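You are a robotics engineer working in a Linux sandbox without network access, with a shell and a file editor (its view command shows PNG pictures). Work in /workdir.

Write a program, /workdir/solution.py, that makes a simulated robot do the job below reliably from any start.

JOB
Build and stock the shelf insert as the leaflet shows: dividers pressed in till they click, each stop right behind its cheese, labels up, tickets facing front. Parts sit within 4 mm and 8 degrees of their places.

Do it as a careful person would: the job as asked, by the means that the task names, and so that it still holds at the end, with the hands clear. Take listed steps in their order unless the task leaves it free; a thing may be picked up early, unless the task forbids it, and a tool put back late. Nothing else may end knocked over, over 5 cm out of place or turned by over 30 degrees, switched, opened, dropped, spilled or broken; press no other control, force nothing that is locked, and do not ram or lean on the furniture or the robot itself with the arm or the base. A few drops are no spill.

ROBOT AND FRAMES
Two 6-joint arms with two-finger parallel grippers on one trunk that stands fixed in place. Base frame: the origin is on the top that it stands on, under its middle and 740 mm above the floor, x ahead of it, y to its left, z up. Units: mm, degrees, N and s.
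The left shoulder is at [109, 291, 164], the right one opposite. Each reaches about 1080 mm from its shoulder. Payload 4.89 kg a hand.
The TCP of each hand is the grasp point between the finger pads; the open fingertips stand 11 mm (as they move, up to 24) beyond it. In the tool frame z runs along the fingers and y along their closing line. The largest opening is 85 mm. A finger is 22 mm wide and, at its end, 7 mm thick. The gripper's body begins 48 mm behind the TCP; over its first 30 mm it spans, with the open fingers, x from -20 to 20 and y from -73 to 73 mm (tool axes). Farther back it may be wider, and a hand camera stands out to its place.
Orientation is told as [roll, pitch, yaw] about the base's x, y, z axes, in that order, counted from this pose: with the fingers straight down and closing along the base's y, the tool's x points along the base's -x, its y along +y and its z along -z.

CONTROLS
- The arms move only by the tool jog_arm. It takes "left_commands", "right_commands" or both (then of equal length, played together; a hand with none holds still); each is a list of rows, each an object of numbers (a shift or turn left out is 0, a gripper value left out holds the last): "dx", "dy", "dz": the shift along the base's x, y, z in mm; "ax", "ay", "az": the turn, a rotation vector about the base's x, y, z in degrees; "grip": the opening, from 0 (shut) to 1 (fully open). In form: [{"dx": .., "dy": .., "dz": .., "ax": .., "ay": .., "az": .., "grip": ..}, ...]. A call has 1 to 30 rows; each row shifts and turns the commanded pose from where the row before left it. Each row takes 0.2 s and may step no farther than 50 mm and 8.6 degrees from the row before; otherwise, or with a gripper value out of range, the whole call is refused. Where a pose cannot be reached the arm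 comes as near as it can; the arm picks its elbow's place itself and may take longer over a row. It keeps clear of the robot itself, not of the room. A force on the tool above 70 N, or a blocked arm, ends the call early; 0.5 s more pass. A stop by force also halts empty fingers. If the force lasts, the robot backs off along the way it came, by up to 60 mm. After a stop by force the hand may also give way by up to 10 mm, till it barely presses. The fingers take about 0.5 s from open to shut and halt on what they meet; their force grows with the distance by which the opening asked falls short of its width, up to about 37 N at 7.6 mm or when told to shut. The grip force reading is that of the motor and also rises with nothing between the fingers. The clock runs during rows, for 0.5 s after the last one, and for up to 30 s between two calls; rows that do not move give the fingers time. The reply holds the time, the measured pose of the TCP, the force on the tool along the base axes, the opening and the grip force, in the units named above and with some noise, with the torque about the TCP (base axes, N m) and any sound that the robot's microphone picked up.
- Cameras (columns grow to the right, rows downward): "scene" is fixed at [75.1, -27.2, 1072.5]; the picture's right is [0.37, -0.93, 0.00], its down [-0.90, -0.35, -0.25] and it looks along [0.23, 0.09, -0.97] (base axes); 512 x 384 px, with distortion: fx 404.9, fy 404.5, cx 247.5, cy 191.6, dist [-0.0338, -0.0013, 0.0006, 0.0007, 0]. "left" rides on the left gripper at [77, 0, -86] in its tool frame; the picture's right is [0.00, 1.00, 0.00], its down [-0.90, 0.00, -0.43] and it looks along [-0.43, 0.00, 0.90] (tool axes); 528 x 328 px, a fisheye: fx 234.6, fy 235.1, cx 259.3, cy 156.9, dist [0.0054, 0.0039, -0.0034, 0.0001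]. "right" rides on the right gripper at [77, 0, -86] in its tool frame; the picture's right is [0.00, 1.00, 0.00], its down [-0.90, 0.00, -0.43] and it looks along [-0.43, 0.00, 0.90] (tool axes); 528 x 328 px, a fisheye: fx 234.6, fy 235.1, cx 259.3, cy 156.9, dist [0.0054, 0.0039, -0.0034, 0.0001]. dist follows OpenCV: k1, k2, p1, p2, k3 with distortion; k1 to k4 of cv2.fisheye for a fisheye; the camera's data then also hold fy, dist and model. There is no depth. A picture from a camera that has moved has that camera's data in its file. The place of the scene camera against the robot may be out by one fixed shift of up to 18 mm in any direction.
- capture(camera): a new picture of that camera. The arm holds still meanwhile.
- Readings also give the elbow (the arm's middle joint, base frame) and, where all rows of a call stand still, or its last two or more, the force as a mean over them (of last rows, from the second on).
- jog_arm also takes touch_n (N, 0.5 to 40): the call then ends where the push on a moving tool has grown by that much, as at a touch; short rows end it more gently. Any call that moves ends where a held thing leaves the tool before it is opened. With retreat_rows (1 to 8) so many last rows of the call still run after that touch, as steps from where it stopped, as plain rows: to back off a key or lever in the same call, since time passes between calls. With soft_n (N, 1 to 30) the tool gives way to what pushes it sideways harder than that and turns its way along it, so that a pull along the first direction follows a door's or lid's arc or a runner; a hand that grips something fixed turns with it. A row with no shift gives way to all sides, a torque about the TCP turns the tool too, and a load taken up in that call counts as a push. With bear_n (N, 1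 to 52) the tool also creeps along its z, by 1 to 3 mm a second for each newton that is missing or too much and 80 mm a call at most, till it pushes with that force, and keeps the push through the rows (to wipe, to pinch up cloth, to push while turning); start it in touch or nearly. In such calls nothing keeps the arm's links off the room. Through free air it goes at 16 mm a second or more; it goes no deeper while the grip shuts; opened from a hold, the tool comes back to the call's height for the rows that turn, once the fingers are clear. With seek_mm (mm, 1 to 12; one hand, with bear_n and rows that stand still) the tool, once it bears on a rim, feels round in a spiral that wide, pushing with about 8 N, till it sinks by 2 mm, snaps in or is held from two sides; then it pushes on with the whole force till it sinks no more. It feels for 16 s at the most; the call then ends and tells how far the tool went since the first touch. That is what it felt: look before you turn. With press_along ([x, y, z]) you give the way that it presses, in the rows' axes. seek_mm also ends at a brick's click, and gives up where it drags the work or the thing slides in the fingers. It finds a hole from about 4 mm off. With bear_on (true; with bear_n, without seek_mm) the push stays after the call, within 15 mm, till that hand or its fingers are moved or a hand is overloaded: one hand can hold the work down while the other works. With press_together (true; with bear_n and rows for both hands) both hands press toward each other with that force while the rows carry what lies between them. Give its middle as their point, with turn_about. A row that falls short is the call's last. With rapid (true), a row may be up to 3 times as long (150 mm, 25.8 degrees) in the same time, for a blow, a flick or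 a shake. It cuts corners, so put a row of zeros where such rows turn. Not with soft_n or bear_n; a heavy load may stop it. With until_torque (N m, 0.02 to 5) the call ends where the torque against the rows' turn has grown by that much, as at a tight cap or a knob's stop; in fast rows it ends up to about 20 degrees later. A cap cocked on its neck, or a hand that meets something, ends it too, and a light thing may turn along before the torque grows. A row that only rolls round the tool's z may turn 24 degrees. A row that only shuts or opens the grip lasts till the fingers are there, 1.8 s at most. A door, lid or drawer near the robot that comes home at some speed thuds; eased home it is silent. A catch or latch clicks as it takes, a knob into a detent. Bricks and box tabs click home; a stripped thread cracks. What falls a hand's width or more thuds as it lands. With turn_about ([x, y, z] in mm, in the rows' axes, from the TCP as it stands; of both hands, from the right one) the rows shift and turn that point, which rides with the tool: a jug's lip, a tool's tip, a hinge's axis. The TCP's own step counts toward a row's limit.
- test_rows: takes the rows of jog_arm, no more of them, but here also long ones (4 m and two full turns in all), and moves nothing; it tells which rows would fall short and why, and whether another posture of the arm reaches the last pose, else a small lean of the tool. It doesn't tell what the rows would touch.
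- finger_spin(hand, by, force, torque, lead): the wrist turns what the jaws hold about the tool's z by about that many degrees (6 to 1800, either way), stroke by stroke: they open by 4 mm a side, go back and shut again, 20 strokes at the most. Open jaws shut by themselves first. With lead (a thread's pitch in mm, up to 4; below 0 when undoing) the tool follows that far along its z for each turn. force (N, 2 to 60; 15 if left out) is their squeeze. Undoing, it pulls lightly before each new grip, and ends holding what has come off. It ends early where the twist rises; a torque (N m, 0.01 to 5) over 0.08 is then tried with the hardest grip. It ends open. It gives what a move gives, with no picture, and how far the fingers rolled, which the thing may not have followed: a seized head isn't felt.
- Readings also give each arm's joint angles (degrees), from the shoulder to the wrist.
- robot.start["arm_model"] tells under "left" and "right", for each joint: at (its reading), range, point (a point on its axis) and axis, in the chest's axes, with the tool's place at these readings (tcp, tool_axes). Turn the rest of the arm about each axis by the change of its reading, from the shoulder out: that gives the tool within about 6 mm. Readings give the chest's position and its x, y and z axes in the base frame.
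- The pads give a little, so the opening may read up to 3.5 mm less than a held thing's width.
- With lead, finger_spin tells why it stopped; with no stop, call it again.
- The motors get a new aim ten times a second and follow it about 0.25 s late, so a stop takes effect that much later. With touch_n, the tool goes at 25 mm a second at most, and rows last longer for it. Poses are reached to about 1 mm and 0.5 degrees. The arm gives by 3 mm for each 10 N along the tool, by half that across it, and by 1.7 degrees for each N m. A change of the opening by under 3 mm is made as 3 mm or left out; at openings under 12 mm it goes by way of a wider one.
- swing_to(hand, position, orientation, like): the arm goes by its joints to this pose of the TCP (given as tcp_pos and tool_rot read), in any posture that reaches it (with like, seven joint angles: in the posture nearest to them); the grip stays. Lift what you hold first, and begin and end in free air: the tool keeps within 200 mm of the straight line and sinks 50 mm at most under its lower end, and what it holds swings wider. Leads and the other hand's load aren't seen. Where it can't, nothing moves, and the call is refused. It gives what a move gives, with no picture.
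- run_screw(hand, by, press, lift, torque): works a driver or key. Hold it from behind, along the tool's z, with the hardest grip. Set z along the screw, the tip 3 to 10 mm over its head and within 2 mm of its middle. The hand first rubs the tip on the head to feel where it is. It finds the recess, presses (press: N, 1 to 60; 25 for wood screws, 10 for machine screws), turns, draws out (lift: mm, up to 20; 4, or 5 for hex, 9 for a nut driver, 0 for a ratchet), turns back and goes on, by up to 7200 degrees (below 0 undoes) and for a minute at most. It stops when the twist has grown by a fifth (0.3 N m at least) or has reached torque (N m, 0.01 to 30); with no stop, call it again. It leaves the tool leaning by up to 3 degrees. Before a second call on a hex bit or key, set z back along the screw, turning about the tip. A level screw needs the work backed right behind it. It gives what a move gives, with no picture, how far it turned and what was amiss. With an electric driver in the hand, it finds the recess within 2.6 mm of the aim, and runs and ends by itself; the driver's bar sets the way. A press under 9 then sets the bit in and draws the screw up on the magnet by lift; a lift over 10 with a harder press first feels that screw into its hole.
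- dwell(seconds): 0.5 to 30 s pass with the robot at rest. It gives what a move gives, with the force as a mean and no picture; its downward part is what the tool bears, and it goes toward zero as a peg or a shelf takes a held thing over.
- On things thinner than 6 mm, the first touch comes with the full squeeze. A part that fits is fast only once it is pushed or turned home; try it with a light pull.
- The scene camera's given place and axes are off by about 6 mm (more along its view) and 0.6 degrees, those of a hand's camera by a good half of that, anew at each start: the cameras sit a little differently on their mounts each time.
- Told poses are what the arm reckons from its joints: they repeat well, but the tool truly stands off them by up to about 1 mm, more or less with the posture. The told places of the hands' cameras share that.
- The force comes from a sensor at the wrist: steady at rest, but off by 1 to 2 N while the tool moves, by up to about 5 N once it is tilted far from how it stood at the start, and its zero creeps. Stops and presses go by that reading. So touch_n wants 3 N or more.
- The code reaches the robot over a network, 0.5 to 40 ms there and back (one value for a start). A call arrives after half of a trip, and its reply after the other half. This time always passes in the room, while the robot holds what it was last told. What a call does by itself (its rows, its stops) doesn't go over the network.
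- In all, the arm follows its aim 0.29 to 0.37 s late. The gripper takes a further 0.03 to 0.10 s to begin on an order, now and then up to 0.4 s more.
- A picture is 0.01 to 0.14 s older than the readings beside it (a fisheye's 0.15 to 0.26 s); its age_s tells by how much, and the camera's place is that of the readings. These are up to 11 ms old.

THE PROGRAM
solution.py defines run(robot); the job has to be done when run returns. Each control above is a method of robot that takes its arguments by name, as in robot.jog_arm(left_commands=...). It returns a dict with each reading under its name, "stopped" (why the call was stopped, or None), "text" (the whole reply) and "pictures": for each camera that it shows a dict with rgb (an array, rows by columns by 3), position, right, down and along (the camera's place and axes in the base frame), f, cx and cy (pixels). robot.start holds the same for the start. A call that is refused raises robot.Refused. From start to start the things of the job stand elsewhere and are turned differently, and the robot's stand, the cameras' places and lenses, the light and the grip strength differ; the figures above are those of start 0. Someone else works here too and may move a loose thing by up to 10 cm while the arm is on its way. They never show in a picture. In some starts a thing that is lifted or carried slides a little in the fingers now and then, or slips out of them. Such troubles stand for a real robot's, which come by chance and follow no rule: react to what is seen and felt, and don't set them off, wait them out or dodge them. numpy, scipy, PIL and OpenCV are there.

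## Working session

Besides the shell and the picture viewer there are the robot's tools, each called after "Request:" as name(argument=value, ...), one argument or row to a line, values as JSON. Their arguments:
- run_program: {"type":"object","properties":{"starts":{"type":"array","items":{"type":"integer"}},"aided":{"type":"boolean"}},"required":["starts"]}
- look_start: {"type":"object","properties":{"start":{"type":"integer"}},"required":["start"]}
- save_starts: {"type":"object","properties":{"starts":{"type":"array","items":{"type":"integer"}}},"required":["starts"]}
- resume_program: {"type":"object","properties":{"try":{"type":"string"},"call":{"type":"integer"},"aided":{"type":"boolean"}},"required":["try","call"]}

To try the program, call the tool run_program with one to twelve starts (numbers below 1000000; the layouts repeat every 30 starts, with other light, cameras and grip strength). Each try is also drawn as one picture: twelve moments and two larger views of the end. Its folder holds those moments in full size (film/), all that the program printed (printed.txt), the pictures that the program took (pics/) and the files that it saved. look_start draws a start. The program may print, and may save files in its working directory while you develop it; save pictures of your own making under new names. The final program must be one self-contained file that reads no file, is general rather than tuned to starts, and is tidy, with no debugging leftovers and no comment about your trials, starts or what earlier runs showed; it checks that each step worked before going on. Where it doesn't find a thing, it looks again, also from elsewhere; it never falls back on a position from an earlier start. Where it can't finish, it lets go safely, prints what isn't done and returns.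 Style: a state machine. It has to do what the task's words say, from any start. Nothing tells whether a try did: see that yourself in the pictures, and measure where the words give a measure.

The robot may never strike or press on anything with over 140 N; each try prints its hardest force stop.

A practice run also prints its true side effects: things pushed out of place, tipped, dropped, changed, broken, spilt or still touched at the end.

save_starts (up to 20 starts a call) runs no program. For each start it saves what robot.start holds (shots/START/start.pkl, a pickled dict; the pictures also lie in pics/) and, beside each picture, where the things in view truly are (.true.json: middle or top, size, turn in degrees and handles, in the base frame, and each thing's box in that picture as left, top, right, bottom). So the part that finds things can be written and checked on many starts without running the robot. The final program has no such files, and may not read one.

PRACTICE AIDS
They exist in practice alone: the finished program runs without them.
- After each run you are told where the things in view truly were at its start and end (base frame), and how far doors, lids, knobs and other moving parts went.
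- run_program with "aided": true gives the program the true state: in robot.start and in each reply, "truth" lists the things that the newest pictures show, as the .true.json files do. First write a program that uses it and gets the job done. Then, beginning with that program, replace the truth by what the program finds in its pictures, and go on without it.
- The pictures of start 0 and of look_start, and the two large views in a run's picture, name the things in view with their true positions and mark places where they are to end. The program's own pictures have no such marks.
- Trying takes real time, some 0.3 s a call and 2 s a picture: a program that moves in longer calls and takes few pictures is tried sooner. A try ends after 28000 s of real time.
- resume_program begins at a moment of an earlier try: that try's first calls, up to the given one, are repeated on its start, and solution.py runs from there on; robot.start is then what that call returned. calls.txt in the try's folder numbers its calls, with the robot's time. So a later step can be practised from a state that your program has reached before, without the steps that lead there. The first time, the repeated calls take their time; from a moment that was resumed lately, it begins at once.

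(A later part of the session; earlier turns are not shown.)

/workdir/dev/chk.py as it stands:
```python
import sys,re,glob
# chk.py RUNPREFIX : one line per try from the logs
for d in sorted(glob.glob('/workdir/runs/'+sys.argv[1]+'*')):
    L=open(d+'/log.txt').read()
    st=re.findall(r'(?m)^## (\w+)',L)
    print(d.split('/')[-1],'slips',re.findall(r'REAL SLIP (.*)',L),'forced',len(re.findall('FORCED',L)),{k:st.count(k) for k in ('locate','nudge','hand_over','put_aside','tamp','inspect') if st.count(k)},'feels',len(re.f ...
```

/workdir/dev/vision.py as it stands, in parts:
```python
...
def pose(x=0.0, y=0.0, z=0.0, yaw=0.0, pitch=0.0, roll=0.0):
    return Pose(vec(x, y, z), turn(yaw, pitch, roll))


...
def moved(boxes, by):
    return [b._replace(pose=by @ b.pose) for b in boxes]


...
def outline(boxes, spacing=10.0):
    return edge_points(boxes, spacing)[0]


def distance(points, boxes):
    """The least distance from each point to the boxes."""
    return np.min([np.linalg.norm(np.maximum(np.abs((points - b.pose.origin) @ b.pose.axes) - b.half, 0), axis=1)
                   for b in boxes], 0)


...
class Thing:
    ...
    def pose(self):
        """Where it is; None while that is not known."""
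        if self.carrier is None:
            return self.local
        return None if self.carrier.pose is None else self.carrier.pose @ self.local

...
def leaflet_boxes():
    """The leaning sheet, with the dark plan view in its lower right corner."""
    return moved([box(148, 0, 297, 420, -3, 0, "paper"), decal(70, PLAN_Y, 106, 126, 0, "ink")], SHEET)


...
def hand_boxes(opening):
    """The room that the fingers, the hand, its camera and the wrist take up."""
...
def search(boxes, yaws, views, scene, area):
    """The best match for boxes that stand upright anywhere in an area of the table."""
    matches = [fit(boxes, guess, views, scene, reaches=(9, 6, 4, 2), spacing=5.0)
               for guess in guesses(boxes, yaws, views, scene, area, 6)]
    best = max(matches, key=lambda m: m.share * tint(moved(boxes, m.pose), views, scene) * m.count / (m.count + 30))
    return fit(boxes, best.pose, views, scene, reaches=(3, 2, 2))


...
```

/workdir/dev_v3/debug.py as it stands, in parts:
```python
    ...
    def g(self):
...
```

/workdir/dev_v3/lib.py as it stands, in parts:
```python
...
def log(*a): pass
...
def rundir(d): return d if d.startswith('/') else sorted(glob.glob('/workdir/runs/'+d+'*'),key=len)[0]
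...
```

Request:
run_program(
  starts=[26,31,32,33,34,35,36,37],
)

```text
start 26: the program ran to its end; ended at 2073 s after 1185 calls; force stops 0; side effects: none; picture: runs/019_start26/film.png
truly, at the start (base frame, mm): lane stop middle [532.0, 137.0, 40.0], turned -95.0 degrees; colby ticket middle [475.0, 74.0, 27.0], turned -95.0 degrees; colby block middle [492.0, -164.0, 30.0], turned 151.0 degrees; lane stop middle [527.0, 69.0, 40.0], turned -95.0 degrees; havarti ticket middle [469.0, 6.0, 27.0], turned -95.0 degrees; havarti block middle [438.0, -326.0, 30.0], turned -156.0 degrees; lane stop middle [521.0, 2.0, 40.0], turned -95.0 degrees; pesto jack ticket middle [480.0, 141.0, 27.0], turned -95.0 degrees; lane divider middle [228.0, 142.0, 29.0], turned -75.0 degrees; lane divider middle [237.0, 105.0, 29.0], turned -75.0 degrees; lane divider middle [247.0, 69.0, 29.0], turned -75.0 degrees; lane divider middle [257.0, 32.0, 29.0], turned -75.0 degrees; shelf insert leaflet middle [674.0, -221.0, 133.0], turned -87.0 degrees; tag rack middle [501.0, 72.0, 9.0], turned -95.0 degrees; shelf deck middle [344.0, -140.0, 13.0], turned -90.0 degrees; divider rack middle [242.0, 87.0, 8.0], turned -75.0 degrees
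truly, at the end (base frame, mm): lane stop middle [373.0, -75.0, 41.0], turned -90.0 degrees; colby ticket middle [270.0, -76.0, 28.0], turned -90.0 degrees; colby block middle [331.0, -76.0, 48.0], turned 180.0 degrees; lane stop middle [398.0, -139.0, 41.0], turned -90.0 degrees; havarti ticket middle [270.0, -140.0, 28.0], turned -90.0 degrees; havarti block middle [490.0, 300.0, 30.0], turned -148.0 degrees; lane stop middle [347.0, -203.0, 41.0], turned -90.0 degrees; pesto jack ticket middle [269.0, -203.0, 28.0], turned -90.0 degrees; pesto jack block middle [317.0, -203.0, 48.0], turned 0.0 degrees; lane divider middle [355.0, -44.0, 30.0], turned -90.0 degrees; lane divider middle [355.0, -108.0, 30.0], turned -90.0 degrees; lane divider middle [355.0, -172.0, 30.0], turned -90.0 degrees; lane divider middle [354.0, -236.0, 30.0], turned -90.0 degrees; tag rack middle [499.0, 72.0, 9.0], turned -95.0 degrees; divider rack middle [242.0, 88.0, 8.0], turned -75.0 degrees
solution.py:829: RuntimeWarning: invalid value encountered in arcsin
  return angle + self.sign * np.degrees(np.arcsin(min(1.0, WRIST_OFFSET / radius)))
solution.py:1470: UserWarning: Gimbal lock detected. Setting third angle to zero since it is not possible to uniquely determine all angles.
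  finds += self.examine(spot)
solution.py:1745: UserWarning: Gimbal lock detected. Setting third angle to zero since it is not possible to uniquely determine all angles.
  try: return f(self)
solution.py:1270: UserWarning: Gimbal lock detected. Setting third angle to zero since it is not possible to uniquely determine all angles.
  self.grasp = self.plan()
Stopped: the havarti could not be put in
Not done: havarti

start 31: the program ran to its end; ended at 726 s after 439 calls; force stops 0; side effects: none; picture: runs/019_start31/film.png
truly, at the start (base frame, mm): lane stop middle [429.0, 206.0, 40.0], turned -92.0 degrees; colby ticket middle [375.0, 139.0, 27.0], turned -92.0 degrees; colby block middle [435.0, -138.0, 30.0], turned 173.0 degrees; lane stop middle [427.0, 138.0, 40.0], turned -92.0 degrees; havarti ticket middle [373.0, 71.0, 27.0], turned -92.0 degrees; havarti block middle [291.0, -488.0, 30.0], turned -44.0 degrees; lane stop middle [425.0, 70.0, 40.0], turned -92.0 degrees; pesto jack ticket middle [377.0, 207.0, 27.0], turned -92.0 degrees; pesto jack block middle [338.0, -341.0, 30.0], turned -88.0 degrees; lane divider middle [165.0, 173.0, 29.0], turned -56.0 degrees; lane divider middle [186.0, 141.0, 29.0], turned -56.0 degrees; lane divider middle [208.0, 110.0, 29.0], turned -56.0 degrees; lane divider middle [229.0, 79.0, 29.0], turned -56.0 degrees; shelf insert leaflet middle [588.0, -238.0, 133.0], turned -89.0 degrees; shelf deck middle [294.0, -140.0, 13.0], turned -90.0 degrees; tag rack middle [401.0, 139.0, 9.0], turned -92.0 degrees
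truly, at the end (base frame, mm): lane stop middle [322.0, -76.0, 41.0], turned -90.0 degrees; colby ticket middle [219.0, -77.0, 28.0], turned -90.0 degrees; colby block middle [282.0, -77.0, 48.0], turned 180.0 degrees; lane stop middle [348.0, -141.0, 41.0], turned -90.0 degrees; havarti ticket middle [220.0, -141.0, 28.0], turned -90.0 degrees; havarti block middle [292.0, -141.0, 48.0], turned 0.0 degrees; lane stop middle [298.0, -204.0, 41.0], turned -90.0 degrees; pesto jack ticket middle [219.0, -204.0, 28.0], turned -90.0 degrees; pesto jack block middle [268.0, -206.0, 48.0], turned -1.0 degrees; lane divider middle [305.0, -44.0, 30.0], turned -90.0 degrees; lane divider middle [305.0, -108.0, 30.0], turned -90.0 degrees; lane divider middle [305.0, -172.0, 30.0], turned -90.0 degrees; lane divider middle [305.0, -236.0, 30.0], turned -90.0 degrees; shelf deck middle [294.0, -140.0, 13.0], turned -90.0 degrees; shelf insert leaflet middle [588.0, -238.0, 133.0], turned -89.0 degrees; divider rack middle [196.0, 127.0, 8.0], turned -55.0 degrees
The shelf insert is built and stocked.

start 32: the program ran to its end; ended at 3485 s after 2301 calls; force stops 0; side effects: none; picture: runs/019_start32/film.png
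truly, at the start (base frame, mm): lane stop middle [475.0, 230.0, 40.0], turned -86.0 degrees; colby ticket middle [428.0, 158.0, 27.0], turned -86.0 degrees; colby block middle [154.0, -265.0, 30.0], turned -106.0 degrees; lane stop middle [480.0, 162.0, 40.0], turned -86.0 degrees; havarti ticket middle [434.0, 90.0, 27.0], turned -86.0 degrees; havarti block middle [422.0, -420.0, 30.0], turned 45.0 degrees; lane stop middle [485.0, 94.0, 40.0], turned -86.0 degrees; pesto jack ticket middle [423.0, 226.0, 27.0], turned -86.0 degrees; pesto jack block middle [256.0, -552.0, 30.0], turned -110.0 degrees; lane divider middle [180.0, 149.0, 29.0], turned -70.0 degrees; lane divider middle [193.0, 113.0, 29.0], turned -70.0 degrees; lane divider middle [205.0, 77.0, 29.0], turned -70.0 degrees; lane divider middle [218.0, 41.0, 29.0], turned -70.0 degrees; shelf insert leaflet middle [667.0, -176.0, 133.0], turned -87.0 degrees; shelf deck middle [344.0, -140.0, 13.0], turned -90.0 degrees; tag rack middle [454.0, 160.0, 9.0], turned -86.0 degrees
truly, at the end (base frame, mm): lane stop middle [339.0, -90.0, 41.0], turned -111.0 degrees; colby ticket middle [241.0, -53.0, 28.0], turned -111.0 degrees; colby block middle [488.0, 391.0, 27.0], turned -119.0 degrees; lane stop middle [338.0, -158.0, 41.0], turned -111.0 degrees; havarti ticket middle [218.0, -112.0, 28.0], turned -111.0 degrees; havarti block middle [289.0, -138.0, 48.0], turned -20.0 degrees; lane stop middle [269.0, -200.0, 41.0], turned -111.0 degrees; pesto jack ticket middle [196.0, -173.0, 28.0], turned -111.0 degrees; pesto jack block middle [243.0, -188.0, 48.0], turned 159.0 degrees; lane divider middle [333.0, -51.0, 30.0], turned -111.0 degrees; lane divider middle [310.0, -113.0, 30.0],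 turned -111.0 degrees; lane divider middle [287.0, -173.0, 30.0], turned -111.0 degrees; lane divider middle [264.0, -232.0, 30.0], turned -111.0 degrees; shelf deck middle [288.0, -139.0, 13.0], turned -111.0 degrees; divider rack middle [200.0, 94.0, 8.0], turned -70.0 degrees; shelf insert leaflet middle [667.0, -176.0, 133.0], turned -87.0 degrees
solution.py:1270: UserWarning: Gimbal lock detected. Setting third angle to zero since it is not possible to uniquely determine all angles.
  self.grasp = self.plan()
GIVEN UP the colby could not be put in
The shelf insert is built and stocked.

start 33: the program ran to its end; ended at 805 s after 483 calls; force stops 0; side effects: none; picture: runs/019_start33/film.png
truly, at the start (base frame, mm): lane stop middle [452.0, 168.0, 40.0], turned -89.0 degrees; colby ticket middle [401.0, 100.0, 27.0], turned -89.0 degrees; colby block middle [310.0, -494.0, 30.0], turned -151.0 degrees; lane stop middle [453.0, 100.0, 40.0], turned -89.0 degrees; havarti ticket middle [402.0, 32.0, 27.0], turned -89.0 degrees; havarti block middle [507.0, -134.0, 30.0], turned 114.0 degrees; lane stop middle [454.0, 32.0, 40.0], turned -89.0 degrees; pesto jack ticket middle [400.0, 168.0, 27.0], turned -89.0 degrees; pesto jack block middle [497.0, -325.0, 30.0], turned -48.0 degrees; lane divider middle [266.0, 180.0, 29.0], turned -96.0 degrees; lane divider middle [262.0, 142.0, 29.0], turned -96.0 degrees; lane divider middle [258.0, 104.0, 29.0], turned -96.0 degrees; lane divider middle [254.0, 66.0, 29.0], turned -96.0 degrees; shelf insert leaflet middle [673.0, -187.0, 133.0], turned -90.0 degrees; shelf deck middle [344.0, -140.0, 13.0], turned -90.0 degrees; tag rack middle [427.0, 100.0, 9.0], turned -89.0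 degrees
truly, at the end (base frame, mm): lane stop middle [372.0, -76.0, 41.0], turned -90.0 degrees; colby ticket middle [269.0, -76.0, 28.0], turned -91.0 degrees; colby block middle [330.0, -77.0, 48.0], turned 180.0 degrees; lane stop middle [397.0, -141.0, 41.0], turned -90.0 degrees; havarti ticket middle [268.0, -140.0, 28.0], turned -90.0 degrees; havarti block middle [343.0, -141.0, 48.0], turned 179.0 degrees; lane stop middle [346.0, -204.0, 41.0], turned -91.0 degrees; pesto jack ticket middle [268.0, -203.0, 28.0], turned -90.0 degrees; pesto jack block middle [317.0, -205.0, 48.0], turned -1.0 degrees; lane divider middle [354.0, -44.0, 30.0], turned -90.0 degrees; lane divider middle [354.0, -108.0, 30.0], turned -90.0 degrees; lane divider middle [353.0, -172.0, 30.0], turned -90.0 degrees; lane divider middle [353.0, -236.0, 30.0], turned -90.0 degrees; shelf deck middle [342.0, -140.0, 13.0], turned -90.0 degrees; tag rack middle [427.0, 100.0, 9.0], turned -89.0 degrees; shelf insert leaflet middle [673.0, -187.0, 133.0], turned -90.0 degrees
GIVEN UP the divider cannot be taken as it lies
The shelf insert is built and stocked.

start 34: the program ran to its end; ended at 1400 s after 746 calls; force stops 0; side effects: none; picture: runs/019_start34/film.png
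truly, at the start (base frame, mm): lane stop middle [528.0, 150.0, 40.0], turned -120.0 degrees; colby ticket middle [449.0, 117.0, 27.0], turned -120.0 degrees; colby block middle [193.0, -280.0, 30.0], turned 178.0 degrees; lane stop middle [494.0, 91.0, 40.0], turned -120.0 degrees; havarti ticket middle [415.0, 58.0, 27.0], turned -120.0 degrees; havarti block middle [516.0, -98.0, 30.0], turned -78.0 degrees; lane stop middle [460.0, 32.0, 40.0], turned -120.0 degrees; pesto jack ticket middle [483.0, 176.0, 27.0], turned -120.0 degrees; pesto jack block middle [483.0, -312.0, 30.0], turned -33.0 degrees; lane divider middle [257.0, 187.0, 29.0], turned -81.0 degrees; lane divider middle [263.0, 149.0, 29.0], turned -81.0 degrees; lane divider middle [269.0, 112.0, 29.0], turned -81.0 degrees; lane divider middle [275.0, 74.0, 29.0], turned -81.0 degrees; shelf insert leaflet middle [674.0, -210.0, 133.0], turned -90.0 degrees; shelf deck middle [344.0, -140.0, 13.0], turned -90.0 degrees; tag rack middle [471.0, 104.0, 9.0], turned -120.0 degrees
truly, at the end (base frame, mm): lane stop middle [371.0, -75.0, 41.0], turned -90.0 degrees; colby ticket middle [268.0, -75.0, 28.0], turned -90.0 degrees; colby block middle [328.0, -76.0, 48.0], turned 0.0 degrees; lane stop middle [398.0, -139.0, 41.0], turned -90.0 degrees; havarti ticket middle [269.0, -138.0, 28.0], turned -90.0 degrees; havarti block middle [341.0, -139.0, 48.0], turned 0.0 degrees; lane stop middle [348.0, -203.0, 41.0], turned -90.0 degrees; pesto jack ticket middle [268.0, -202.0, 28.0], turned -90.0 degrees; pesto jack block middle [317.0, -203.0, 48.0], turned 0.0 degrees; lane divider middle [353.0, -43.0, 30.0], turned -90.0 degrees; lane divider middle [353.0, -107.0, 30.0], turned -90.0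 degrees; lane divider middle [353.0, -171.0, 30.0], turned -90.0 degrees; lane divider middle [353.0, -235.0, 30.0], turned -90.0 degrees; shelf deck middle [342.0, -139.0, 13.0], turned -90.0 degrees; tag rack middle [469.0, 105.0, 9.0], turned -120.0 degrees; shelf insert leaflet middle [685.0, -212.0, 133.0], turned -92.0 degrees
solution.py:1745: UserWarning: Gimbal lock detected. Setting third angle to zero since it is not possible to uniquely determine all angles.
  try: return f(self)
solution.py:1470: UserWarning: Gimbal lock detected. Setting third angle to zero since it is not possible to uniquely determine all angles.
  finds += self.examine(spot)
The shelf insert is built and stocked.

start 35: the program ran to its end; ended at 1599 s after 865 calls; force stops 0; side effects: none; picture: runs/019_start35/film.png
truly, at the start (base frame, mm): lane stop middle [487.0, 262.0, 40.0], turned -79.0 degrees; colby ticket middle [448.0, 185.0, 27.0], turned -79.0 degrees; colby block middle [74.0, -191.0, 30.0], turned 99.0 degrees; lane stop middle [499.0, 195.0, 40.0], turned -79.0 degrees; havarti ticket middle [461.0, 119.0, 27.0], turned -79.0 degrees; havarti block middle [486.0, -8.0, 30.0], turned -92.0 degrees; lane stop middle [512.0, 128.0, 40.0], turned -79.0 degrees; pesto jack ticket middle [435.0, 252.0, 27.0], turned -79.0 degrees; pesto jack block middle [429.0, -260.0, 30.0], turned 174.0 degrees; lane divider middle [274.0, 241.0, 29.0], turned -65.0 degrees; lane divider middle [290.0, 207.0, 29.0], turned -65.0 degrees; lane divider middle [306.0, 173.0, 29.0], turned -65.0 degrees; lane divider middle [322.0, 138.0, 29.0], turned -65.0 degrees; shelf insert leaflet middle [671.0, -90.0, 133.0], turned -89.0 degrees; shelf deck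 middle [344.0, -90.0, 13.0], turned -90.0 degrees; tag rack middle [474.0, 190.0, 9.0], turned -79.0 degrees
truly, at the end (base frame, mm): lane stop middle [372.0, -25.0, 41.0], turned -90.0 degrees; colby ticket middle [269.0, -26.0, 28.0], turned -90.0 degrees; colby block middle [330.0, -23.0, 48.0], turned 2.0 degrees; lane stop middle [397.0, -89.0, 41.0], turned -91.0 degrees; havarti ticket middle [269.0, -90.0, 28.0], turned -90.0 degrees; havarti block middle [343.0, -90.0, 48.0], turned 0.0 degrees; lane stop middle [347.0, -154.0, 41.0], turned -90.0 degrees; pesto jack ticket middle [269.0, -154.0, 28.0], turned -90.0 degrees; pesto jack block middle [316.0, -157.0, 48.0], turned -180.0 degrees; lane divider middle [354.0, 7.0, 30.0], turned -90.0 degrees; lane divider middle [354.0, -57.0, 30.0], turned -90.0 degrees; lane divider middle [354.0, -123.0, 30.0], turned -90.0 degrees; lane divider middle [354.0, -186.0, 30.0], turned -90.0 degrees; shelf deck middle [343.0, -90.0, 13.0], turned -90.0 degrees; shelf insert leaflet middle [671.0, -90.0, 133.0], turned -89.0 degrees; divider rack middle [298.0, 191.0, 8.0], turned -65.0 degrees
solution.py:829: RuntimeWarning: invalid value encountered in arcsin
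  return angle + self.sign * np.degrees(np.arcsin(min(1.0, WRIST_OFFSET / radius)))
solution.py:1745: UserWarning: Gimbal lock detected. Setting third angle to zero since it is not possible to uniquely determine all angles.
  try: return f(self)
solution.py:1470: UserWarning: Gimbal lock detected. Setting third angle to zero since it is not possible to uniquely determine all angles.
  finds += self.examine(spot)
The shelf insert is built and stocked.

start 36: the program ran to its end; ended at 993 s after 575 calls; force stops 0; side effects: none; picture: runs/019_start36/film.png
truly, at the start (base frame, mm): lane stop middle [588.0, 197.0, 40.0], turned -106.0 degrees; colby ticket middle [519.0, 146.0, 27.0], turned -106.0 degrees; colby block middle [264.0, -341.0, 30.0], turned 158.0 degrees; lane stop middle [569.0, 131.0, 40.0], turned -106.0 degrees; havarti ticket middle [500.0, 80.0, 27.0], turned -106.0 degrees; havarti block middle [410.0, -471.0, 30.0], turned 2.0 degrees; lane stop middle [550.0, 66.0, 40.0], turned -106.0 degrees; pesto jack ticket middle [538.0, 211.0, 27.0], turned -106.0 degrees; pesto jack block middle [266.0, -440.0, 30.0], turned -86.0 degrees; lane divider middle [296.0, 175.0, 29.0], turned -117.0 degrees; lane divider middle [279.0, 141.0, 29.0], turned -117.0 degrees; lane divider middle [261.0, 107.0, 29.0], turned -117.0 degrees; lane divider middle [244.0, 74.0, 29.0], turned -117.0 degrees; shelf insert leaflet middle [642.0, -239.0, 133.0], turned -95.0 degrees; shelf deck middle [344.0, -140.0, 13.0], turned -90.0 degrees; tag rack middle [544.0, 139.0, 9.0], turned -106.0 degrees
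truly, at the end (base frame, mm): lane stop middle [372.0, -77.0, 41.0], turned -91.0 degrees; colby ticket middle [270.0, -77.0, 28.0], turned -90.0 degrees; colby block middle [332.0, -77.0, 48.0], turned -180.0 degrees; lane stop middle [397.0, -142.0, 41.0], turned -90.0 degrees; havarti ticket middle [269.0, -140.0, 28.0], turned -90.0 degrees; havarti block middle [343.0, -142.0, 48.0], turned 0.0 degrees; lane stop middle [347.0, -205.0, 41.0], turned -90.0 degrees; pesto jack ticket middle [270.0, -204.0, 28.0], turned -90.0 degrees; pesto jack block middle [319.0, -208.0, 48.0], turned 0.0 degrees; lane divider middle [355.0, -45.0, 30.0], turned -90.0 degrees; lane divider middle [354.0, -109.0, 30.0], turned -90.0 degrees; lane divider middle [354.0, -173.0, 30.0], turned -90.0 degrees; lane divider middle [354.0, -237.0, 30.0], turned -90.0 degrees; shelf deck middle [343.0, -141.0, 13.0], turned -90.0 degrees; shelf insert leaflet middle [642.0, -239.0, 133.0], turned -95.0 degrees; divider rack middle [270.0, 125.0, 8.0], turned -118.0 degrees
solution.py:829: RuntimeWarning: invalid value encountered in arcsin
  return angle + self.sign * np.degrees(np.arcsin(min(1.0, WRIST_OFFSET / radius)))
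The shelf insert is built and stocked.

start 37: the program ran to its end; ended at 1356 s after 781 calls; force stops 0; side effects: none; picture: runs/019_start37/film.png
truly, at the start (base frame, mm): lane stop middle [547.0, 209.0, 40.0], turned -92.0 degrees; colby ticket middle [493.0, 143.0, 27.0], turned -92.0 degrees; colby block middle [292.0, -392.0, 30.0], turned 61.0 degrees; lane stop middle [545.0, 141.0, 40.0], turned -92.0 degrees; havarti ticket middle [491.0, 75.0, 27.0], turned -92.0 degrees; havarti block middle [411.0, -301.0, 30.0], turned 14.0 degrees; lane stop middle [543.0, 73.0, 40.0], turned -92.0 degrees; pesto jack ticket middle [495.0, 211.0, 27.0], turned -92.0 degrees; pesto jack block middle [419.0, -417.0, 30.0], turned -133.0 degrees; lane divider middle [284.0, 177.0, 29.0], turned -110.0 degrees; lane divider middle [271.0, 141.0, 29.0], turned -110.0 degrees; lane divider middle [257.0, 105.0, 29.0], turned -110.0 degrees; lane divider middle [244.0, 70.0, 29.0], turned -110.0 degrees; shelf insert leaflet middle [656.0, -274.0, 133.0], turned -98.0 degrees; tag rack middle [519.0, 142.0, 9.0], turned -92.0 degrees; shelf deck middle [344.0, -140.0, 13.0], turned -90.0 degrees
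truly, at the end (base frame, mm): lane stop middle [373.0, -74.0, 41.0], turned -90.0 degrees; colby ticket middle [270.0, -75.0, 28.0], turned -90.0 degrees; colby block middle [330.0, -76.0, 48.0], turned 0.0 degrees; lane stop middle [397.0, -138.0, 41.0], turned -90.0 degrees; havarti ticket middle [270.0, -139.0, 28.0], turned -90.0 degrees; havarti block middle [343.0, -138.0, 48.0], turned 0.0 degrees; lane stop middle [348.0, -202.0, 41.0], turned -90.0 degrees; pesto jack ticket middle [270.0, -203.0, 28.0], turned -90.0 degrees; pesto jack block middle [320.0, -202.0, 48.0], turned 0.0 degrees; lane divider middle [355.0, -43.0, 30.0], turned -90.0 degrees; lane divider middle [355.0, -107.0, 30.0], turned -90.0 degrees; lane divider middle [355.0, -171.0, 30.0], turned -90.0 degrees; lane divider middle [355.0, -235.0, 30.0], turned -90.0 degrees; shelf deck middle [344.0, -139.0, 13.0], turned -90.0 degrees; divider rack middle [264.0, 123.0, 8.0], turned -110.0 degrees; shelf insert leaflet middle [664.0, -277.0, 133.0], turned -98.0 degrees
solution.py:1270: UserWarning: Gimbal lock detected. Setting third angle to zero since it is not possible to uniquely determine all angles.
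  self.grasp = self.plan()
solution.py:829: RuntimeWarning: invalid value encountered in arcsin
  return angle + self.sign * np.degrees(np.arcsin(min(1.0, WRIST_OFFSET / radius)))
solution.py:1745: UserWarning: Gimbal lock detected. Setting third angle to zero since it is not possible to uniquely determine all angles.
  try: return f(self)
solution.py:1470: UserWarning: Gimbal lock detected. Setting third angle to zero since it is not possible to uniquely determine all angles.
  finds += self.examine(spot)
The shelf insert is built and stocked.
```

```bash
cd /workdir; python3 dev/chk.py 019 | cut -c1-170; echo == 33; python3 dev/lg.py 019_start33 'divider.*\n' 1200; echo == 26;  python3 dev/lg.py 019_start26 '^\d+ (havarti|pesto|colby):' 1500
```

```text
019_start26 slips [] forced 2 {'locate': 22, 'put_aside': 16} feels 34 cpu 360 |  zero since it is not possible to uniquely determine all angles. /   self.grasp = self.pl
019_start31 slips [] forced 1 {'locate': 1, 'inspect': 1} feels 16 cpu 48 | The shelf insert is built and stocked.
019_start32 slips [] forced 3 {'locate': 23, 'put_aside': 20, 'inspect': 1} feels 493 cpu 321 | ot possible to uniquely determine all angles. /   self.grasp = self.plan()
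019_start33 slips ['divider'] forced 1 {'locate': 2, 'nudge': 1, 'inspect': 1} feels 22 cpu 73 | GIVEN UP the divider cannot be taken as it lies / The shelf insert is bui
019_start34 slips ['havarti ticket', 'havarti'] forced 2 {'locate': 8, 'put_aside': 2, 'inspect': 1} feels 25 cpu 142 | ng third angle to zero since it is not possible to
019_start35 slips ['divider'] forced 3 {'locate': 12, 'hand_over': 1, 'put_aside': 3, 'inspect': 1} feels 22 cpu 223 | ng third angle to zero since it is not possible to 
019_start36 slips [] forced 3 {'locate': 4, 'put_aside': 1, 'inspect': 1} feels 20 cpu 98 | value encountered in arcsin /   return angle + self.sign * np.degrees(np.arcsi
019_start37 slips ['pesto', 'colby'] forced 2 {'locate': 10, 'put_aside': 4, 'inspect': 1} feels 28 cpu 173 | ng third angle to zero since it is not possible to uniquely 
== 33
3 divider: plan L [266 181 52|-6] s0 w4.7 hold [1 0] REAL SLIP at 24 
   LOCATE guess [244 70 15] #1 loc [269 101 16|-5 1 38] 0.59 697 c0.19 m0.148 guess [265 181 29] ver [-1 2 -11|0 0 -1] 0.22 572 #2 loc [269 93 7|-6 0 79] 0.88 310 c0.14 m0.204
4 divider: 
   NUDGE GIVEN UP the divider cannot be taken as it lies
== 26
10 pesto: plan L [188 -458 65|-126 -30] s1 w53.0 
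   LOCATE guess [177 -474 30] #0 loc [178 -474 0|54] 0.85 763 c0.94 m0.749
11 pesto: plan R [190 -482 45|144 -45] s1 w46.0 
   PUT_ASIDE aside [430 -480 0|146] [438 -468 45|-124 -45] at -0 
   LOCATE guess [430 -480 30] #1 loc [432 -477 0|146] 0.82 1240 c0.95 m0.574
12 pesto: plan R [432 -477 61|-34] s0 w53.0 FORCED DROP 
   LOCATE guess [337 -307 26] #3 loc [346 -335 22|108 90] 0.56 1130 c0.93 m0.311 guess [432 -478 30] #4 loc [473 -382 203|-147 -18 -126] 0.44 46 c-0.05 m0.219 guess [340 -224 158] ver [6 -5 -2|2 -6 -4] 0.2 786 #5 loc [346 -336 22|108 90] 0.67 1099 c0.93 m0.342
13 pesto: plan R [337 -307 40|18] s2 w60.0 nofit pesto 
   LOCATE guess [332 -360 28] #7 loc [340 -388 22|109 90] 0.74 1084 c0.96 m0.43
14 pesto: plan R [326 -346 36|109 45] s1 w53.0 
   PUT_ASIDE aside [430 -480 0|112] [436 -494 45|112 -45] at 0 
   LOCATE guess [430 -480 30] #8 loc [430 -481 0|112] 0.86 1056 c0.96 m0.628
15 pesto: plan R [430 -481 61|112] s0 w53.0 at 0 ver [0 1 1|1 0 1] 0.83 420
16 colby: plan R [492 -163 61|-29] s0 w53.0 at 0 ver [-1 -3 1|0 0 -2] 0.67 493
17 havarti: plan R [437 -327 70|26] s0 w53.0 FORCED DROP 
   LOCATE guess [517 -212 27] #10 loc [483 -211 26|-98 0 -90] 0.71 1406 c0.91 m0.5
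18 havarti: plan R [515 -202 39|82 45] s2 w60.0 take False 76.0 
   LOCATE guess [514 -214 26] #11 loc [483 -211 26|-98 0 -90] 0.7 1403 c0.92 m0.485
19 havarti: plan R [511 -228 39|82 -45] s2 w60.0 take False 76.3 
   LOCATE guess [514 -219 26] #12 loc [484 -210 26|-99 0 -90] 0.71 1404 c0.92 m0.496
20 havarti: plan R [511 -227 39|81 -45] s2 w60.0 
   PUT_ASIDE aside [400 -355 47|170 -90] [432 -346 60|80 45] at 1 
   LOCATE guess [431 -361 53] #13 loc [399 -355 47|171 -90] 0.86 917 c0.85 m0.476
21 havarti: plan R [429 -360 68|-9] s2 w53.0 
   PUT_ASIDE aside [400 -355 47|170 -90] [430 -360 68|-10] at 1 
   LOCATE guess [431 -360 47] #14 loc [398 -354 47|171 -90] 0.87 917 c0.84 m0.492
22 havarti: plan R [428 -359 68|-9] s2 w53.0 
   PUT_ASIDE aside [400 -356 47|171 -90] [430 -360 69|-9] at -0 
   LOCATE guess [430 -360 47] #15 loc [399 -355 47|172 -90] 0.86 914 c0.85 m0.484
23 havarti: plan R [428 -360 68|-8] s2 w53.0 
   PUT_ASIDE aside [400 -356 47|172 -90] [430 -360 68|-8] at 1 
   LOCATE guess [431 -360 48] #16 loc [399 -356 47|173 -90] 0.85 917 c0.82 m0.473
24 havarti: plan R [429 -359 68|-7] s2 w53.0 
   PUT_ASIDE aside [400 -357 47|173 -90] [430 -360 68|-7] at 0 
   LOCATE guess [430 -360 47] #17 loc [398 -356 47|174 -90] 0.87 918 c0.84 m0.484
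25 havarti: plan R [428 -359 68|-6] s2 w53.0 
   PUT_ASIDE aside [400 -357 47|174 -90] [430 -360 68|-6] at 1 
   LOCATE guess [431 -360 47] #18 loc [399 -356 47|175 -90] 0.85 914 c0.83 m0.471
26 havarti: plan R [429 -359 68|-5] s2 w53.0 
   PUT_ASIDE aside [400 -357 47|174 -90] [430 -360 68|-6] at 0 
   LOCATE guess [430 -360 47] #19 loc [399 -357 47|175 -90] 0.85 916 c0.85 m0.473
27 havarti: plan R [428 -360 68|-5] s2 w53.0 
   PUT_ASIDE aside [400 -357 47|174 -90] [430 -360 68|-6] at 0 
   LOCATE guess [430 -360 47] #20 loc [398 -357 47|175 -90] 0.83 913 c0.84 m0.465
28 havarti: plan R [428 -360 68|-5] s2 w53.0 
   PUT_ASIDE aside [400 -357 47|175 -90] [430 -360 68|-5] at 0 
   LOCATE guess [430 -360 47] #21 loc [399 -357 47|176 -90] 0.85 916 c0.84 m0.477
29 havarti: plan R [429 -360 68|-4] s2 w53.0 
   PUT_ASIDE aside [400 -357 47|175 -90] [430 -360 68|-5] at 0 
   LOCATE guess [431 -360 47] #22 loc [447 -362 97|-5 -2 -178] 0.43 772 c0.64 m0.185
30 havarti: plan L [433 -360 81|-7 -46 3] s2 w53.0 
   PUT_ASIDE aside [519 293 47|167 90] [504 297 61|-13 43] at -0 
   LOCATE guess [490 300 41] #25 loc [475 300 60|-10 0 -180] 0.79 856 c0.85 m0.423
31 havarti: plan L [489 298 44|-10 45] s2 w53.0 take False 69.6 
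   LOCATE guess [476 301 30] #26 loc [474 300 60|-11 0 -180] 0.79 853 c0.84 m0.422
32 havarti: plan L [496 296 52|-11 45] s2 w53.0 
   PUT_ASIDE aside [465 283 47|-146 -90] [472 288 69|34 -47] at 1 
   LOCATE guess [491 300 50] #27 loc [466 284 47|-146 -90] 0.66 867 c0.86 m0.449
33 havarti: plan L [503 309 62|34 45] s1 w53.0 
   PUT_ASIDE aside [490 300 0|-148] [477 292 45|32 -44] at 4 
   LOCATE guess [490 300 35] #28 loc [489 300 0|-148] 0.81 1286 c0.88 m0.957
34 havarti: plan L [489 300 70|32] s0 w53.0 
   PUT_ASIDE aside [490 300 0|-148] [490 300 71|32] at -0
```

```bash
cd /workdir; python3 dev/lg.py 019_start32 '^\d+ (havarti|pesto|colby):' 3000
```

```text
10 pesto: plan R [256 -553 61|-109] s0 w53.0 FORCED DROP 
   PUT_ASIDE aside [430 -270 0|-104] [430 -270 61|-104] at -6 
   LOCATE guess [430 -270 24] #0 loc [351 -346 166|118 -3 -20] 0.29 3 c0.2 m0.145 guess [375 -472 34] #2 loc [350 -453 25|-134 0 -90] 0.67 1214 c0.94 m0.788
11 pesto: plan R [371 -474 44|46] s2 w60.0 
   PUT_ASIDE aside [408 -249 25|-134 0 -90] [430 -270 44|46 -1] at 0 
   LOCATE guess [431 -270 25] #3 loc [408 -249 25|-135 0 -90] 0.75 1144 c0.96 m0.915
12 pesto: plan R [440 -281 40|-45 45] s1 w46.0 nofit pesto 
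   LOCATE guess [431 -270 28] #5 loc [408 -249 25|-135 0 -90] 0.74 1160 c0.96 m0.895
13 pesto: plan R [440 -281 40|-45 45] s1 w46.0 
   PUT_ASIDE aside [430 -270 0|-180] [430 -255 44|-90 -45] at -1 
   LOCATE guess [430 -270 29] #6 loc [431 -269 0|180] 0.85 1238 c0.96 m0.615
14 pesto: plan R [431 -269 61] s0 w53.0 at 0 ver [0 2 1] 0.78 420
15 colby: plan L [154 -265 61|74] s0 w53.0 FORCED DROP 
   LOCATE guess [292 -66 63] ver [-1 -3 -1|-2 1 -1] 0.1 1022 #8 loc [314 -82 66|-120 30 86] 0.62 1081 c0.95 m0.382
16 colby: plan L [289 -69 87|-118 0 -4] s2 w60.0 
   PUT_ASIDE aside [517 376 25|-117 0 90] [494 398 42|-117 -30] at 0 
   LOCATE guess [490 390 31] #9 loc [516 376 25|-118 0 90] 0.67 924 c0.96 m0.342
17 colby: plan L [489 390 41|-28] s2 w71.0 
   PUT_ASIDE aside [517 376 25|-118 0 90] [490 390 41|-28] at -1 
   LOCATE guess [491 390 25] #10 loc [515 376 25|-118 0 90] 0.71 924 c0.96 m0.366
18 colby: plan L [488 390 41|-28] s2 w71.0 
   PUT_ASIDE aside [517 376 25|-118 0 90] [490 390 41|-28] at 0 
   LOCATE guess [490 390 25] #11 loc [514 377 25|-118 0 90] 0.67 924 c0.96 m0.343
19 colby: plan L [487 391 41|-28] s2 w71.0 
   PUT_ASIDE aside [517 376 25|-118 0 90] [490 390 41|-28] at 0 
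   LOCATE guess [490 390 25] #12 loc [514 376 25|-118 0 90] 0.68 924 c0.96 m0.344
20 colby: plan L [488 390 41|-28] s2 w71.0 
   PUT_ASIDE aside [516 376 25|-118 0 90] [490 390 41|-28] at -1 
   LOCATE guess [491 390 25] #13 loc [514 376 25|-118 0 90] 0.64 924 c0.96 m0.314
21 colby: plan L [488 390 41|-28] s2 w71.0 
   PUT_ASIDE aside [516 376 25|-118 0 90] [490 390 41|-28] at -0 
   LOCATE guess [490 390 25] #14 loc [514 376 25|-118 0 90] 0.65 924 c0.96 m0.335
22 colby: plan L [488 390 41|-28] s2 w71.0 
   PUT_ASIDE aside [516 376 25|-118 0 90] [490 390 41|-28] at -0 
   LOCATE guess [491 390 25] #15 loc [515 376 25|-117 0 90] 0.67 924 c0.96 m0.353
23 colby: plan L [488 390 41|-27] s2 w71.0 
   PUT_ASIDE aside [516 376 25|-118 0 90] [490 390 42|-28] at 1 
   LOCATE guess [490 391 25] #16 loc [514 376 25|-118 0 90] 0.67 924 c0.96 m0.349
24 colby: plan L [488 391 41|-28] s2 w71.0 
   PUT_ASIDE aside [516 376 25|-118 0 90] [490 390 41|-28] at -0 
   LOCATE guess [490 390 25] #17 loc [515 376 25|-118 0 90] 0.67 924 c0.96 m0.354
25 colby: plan L [488 390 41|-28] s2 w71.0 
   PUT_ASIDE aside [516 376 25|-118 0 90] [490 390 41|-28] at -1 
   LOCATE guess [491 390 25] #18 loc [515 376 25|-118 0 90] 0.67 924 c0.96 m0.353
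26 colby: plan L [488 390 41|-28] s2 w71.0 
   PUT_ASIDE aside [516 376 25|-119 0 90] [490 390 41|-29] at -0 
   LOCATE guess [490 390 25] #19 loc [514 376 25|-118 0 90] 0.64 924 c0.96 m0.329
27 colby: plan L [487 390 41|-28] s2 w71.0 
   PUT_ASIDE aside [516 376 25|-118 0 90] [490 390 41|-28] at -0 
   LOCATE guess [490 390 25] #20 loc [514 376 25|-119 0 90] 0.66 924 c0.96 m0.329
28 colby: plan L [487 390 41|-29] s2 w71.0 
   PUT_ASIDE aside [516 376 25|-119 0 90] [490 390 41|-29] at 0 
   LOCATE guess [490 390 25] #21 loc [514 376 25|-118 0 90] 0.67 924 c0.96 m0.356
29 colby: plan L [488 390 41|-28] s2 w71.0 
   PUT_ASIDE aside [516 376 25|-119 0 90] [490 390 41|-29] at -0 
   LOCATE guess [490 390 25] #22 loc [514 376 25|-119 0 90] 0.66 924 c0.96 m0.346
30 colby: plan L [488 390 41|-29] s2 w71.0 
   PUT_ASIDE aside [516 376 25|-119 0 90] [490 390 41|-29] at -0 
   LOCATE guess [490 390 25] #23 loc [513 376 25|-120 0 90] 0.66 924 c0.96 m0.335
31 colby: plan L [487 391 41|-30] s2 w71.0 
   PUT_ASIDE aside [516 375 25|-119 0 90] [490 390 42|-29] at 0 
   LOCATE guess [490 390 25] #24 loc [514 376 25|-119 0 90] 0.67 924 c0.96 m0.355
32 colby: plan L [488 390 41|-29] s2 w71.0 
   PUT_ASIDE aside [516 375 25|-119 0 90] [490 390 42|-29] at 0 
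   LOCATE GIVEN UP the colby could not be put in
33 havarti: plan R [422 -424 70|46] s0 w53.0 FORCED DROP 
   LOCATE guess [445 -439 30] #26 loc [441 -437 0|36] 0.83 1290 c0.84 m0.976
34 havarti: plan R [441 -437 70|36] s0 w53.0 at 6 ver [0 0 0] 0.91 418
```

```bash
cd /workdir; python3 dev/lg.py 019_start32 '^\d+ (divider|stop|\w+ ticket):' 700; echo; grep -n -B3 "take False" runs/019_start26/log.txt | cut -c1-150 | head -12; cat > dev/t25.py <<'EOF'
from lib import *
# closest approaches of the logged hand poses to the leaflet
for r in sys.argv[1:]:
    T=open(rundir(r)+'/log.txt').read(); g=[float(x) for x in re.findall(r'-?\d+\.?\d*',re.search(r'spot leaflet (\[.*?\])',T).group(1))]
    L=moved(leaflet_boxes(),pose(*g)); st=''; out=[]
    for n,l in enumerate(T.split('\n')):
        if l.startswith('##'): st=l
        m=re.match(r'   jog (\w) (\d+) (\{.*?\})? ?(\[.*?\]) w (\S+) \S+ F (\[.*?\])',l)
        if m:
            h=pose(*[float(x) for x in re.findall(r'-?\d+\.?\d*',m.group(4))]); d=distance(outline(moved(hand_boxes(float(m.group(5))),h)),L).min()
            if d<12: out.append('%d %s %s %s d=%.0f F%s'%(n,st[3:20],m.group(1),m.group(4),d,m.group(6)))
    print(r,g[:4],*out[:8],sep='\n  ')
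EOF
cd dev; python3 t25.py 019_start34 019_start37
```

```text
0 divider: plan L [219 42 52|20] s0 w4.7 hold [1 -1] at 12,1,1,11,11,11,11,11,11,11,11,11,11,11,11,10,10,11 hold [0 0] at 10,-1,-1,11,11,11,11,11,11,11,11,11,11,11,11,11,10,11 hold [0 0] at 10,-0,-0,11,11,11,11,11,11,11,11,11,11,11,11,11,11,11 hold [0 0] at 11,-0,-0,11,11,11,11,11,11,11,11,11,11,11,10,11,10,11 hold [0 0] at 11,-0,-0,11,11,11,11,11,11,11,11,11,11,11,11,11,10,11 hold [0 0] at 10,-0,-0,11,11,11,11,11,11,11,11,11,11,11,11,11,11,11 hold [0 0] at 11,- ..... 11,11,11,11,11,11,11,11,11,11,11,11,11,11 hold [0 0] at 10,-0,-1,11,11,11,11,11,11,11,11,11,11,11,11,11,11,11 hold [0 0] at 11,-0,-0,11,11,11,11,11,11,11,11,11,11,11,11,11,11,11 hold [-1 0] at -0 pressed 1 ver [1 -3 2|0 0 -3] 0.72 236
1 divider: plan L [205 76 52|20] s0 w4.7 hold [0 -1] at 2 pressed 1 ver [0 -2 2|0 0 -2] 0.79 231
2 divider: plan L [193 112 52|20] s0 w4.7 hold [1 -1] at 2 pressed 1 ver [0 -2 2|0 0 -2] 0.79 237
3 divider: plan L [180 147 52|19] s0 w4.7 hold [1 -1] at 0 pressed 1 ver [0 -1 2|0 0 -2] 0.84 236
4 stop: plan L [486 94 73|-86] s0 w6.4 hold [0 0] at 0 ver [2 1 2|0 -2 1] 0.84 121
5 stop: plan L [480 161 73|-86] s0 w6.4 hold [0 -2] at 0 ver [2 0 2|0 -2] 0.82 121
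6 stop: plan L [475 229 73|-86] s0 w6.4 hold [0 0] at 0 ver [1 0 2|0 -1] 0.85 119
7 pesto ticket: plan L [423 225 52|-86] s0 w3.3 hold [0 -1] at 11,-0,11,11,11,-0 ver [1 -3 2|0 -1 -5] 0.9 101
8 havarti ticket: plan L [432 89 52|-86] s0 w3.3 hold [0 -1] at 0 ver [1 -2 3|0 -2 -3] 0.74 100
9 colby ticket: plan L [427 158 52|-86] s0 w3.3 hold [0 -1] at 15,4,11,10,11,15,4 ver [0 -3 2|1 0 -3] 0.83 96

814-   jog r 4 {'touch_n': 8} [515.5 -200.4 39.4|82.2 45.2 -0.3] w 76.8 0.0 F [-0.2, 2.1, -1.8] t 1048.3 
815-   jog r 3  [515.4 -200.3 39.4|82.2 45.1 -0.3] w 64.1 25.3 F [-0.2, 2.6, -1.9] t 1049.8 
816-   jog r 3  [515.4 -200.3 39.4|82.2 45.2 -0.3] w 76.0 0.0 F [-0.2, 2.1, -2.0] t 1051.2 
817:take False 76.0
--
847-   jog r 4 {'touch_n': 8} [512.0 -231.5 38.8|79.7 -44.8 0.1] w 76.0 0.1 F [-0.6, -0.2, 1.0] t 1099.5 
848-   jog r 3  [512.2 -231.6 39.5|79.5 -44.6 0.4] w 62.9 25.0 F [-0.2, -0.9, 1.5] t 1101.0 
849-   jog r 3  [512.1 -231.7 39.5|79.5 -44.6 0.4] w 76.3 0.0 F [-0.8, -0.3, 0.4] t 1102.9 
850:take False 76.3
--
1362-   jog l 4 {'touch_n': 8} [490.0 297.5 44.6|-12.2 43.2 -0.6] w 69.3 0.1 F [-2.7, 0.2, -0.1] t 1884.5 
1363-   jog l 3  [490.1 297.5 44.8|-12.2 43.1 -0.6] w 57.7 24.4 F [-1.7, 0.4, -0.6] t 1885.9 
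019_start34
  [675.4, -209.5, 0.0, -0.0]
019_start37
  [658.1, -274.9, 0.0, -8.1]
```

```bash
cd /workdir && ls && wc -l dev/*.py
```

```text
dev
dev_old
dev_v2
dev_v3
pics
runs
shots
solution.py
start0
tmp
   126 dev/arm.py
    36 dev/base.py
    11 dev/build.py
    19 dev/cam.py
     6 dev/chk.py
    90 dev/collect.py
    48 dev/data.py
    77 dev/debug.py
    31 dev/e1.py
   277 dev/e2.py
    18 dev/e3.py
    10 dev/e4.py
    12 dev/e5.py
     7 dev/ed.py
    41 dev/exp1.py
    57 dev/geo1.py
   757 dev/job.py
    40 dev/lg.py
    36 dev/lib.py
    12 dev/mont.py
   201 dev/parts.py
     9 dev/show.py
    14 dev/t1.py
     9 dev/t10.py
     8 dev/t11.py
    14 dev/t12.py
    29 dev/t13.py
    14 dev/t14.py
    14 dev/t15.py
    15 dev/t16.py
     8 dev/t17.py
    21 dev/t18.py
    18 dev/t19.py
    11 dev/t2.py
    24 dev/t20.py
    14 dev/t21.py
    26 dev/t22.py
    17 dev/t23.py
    16 dev/t24.py
    12 dev/t25.py
    47 dev/t3.py
    13 dev/t4.py
    12 dev/t5.py
    20 dev/t6.py
    12 dev/t7.py
    13 dev/t8.py
    24 dev/t9.py
     7 dev/views.py
   595 dev/vision.py
  2948 total
```

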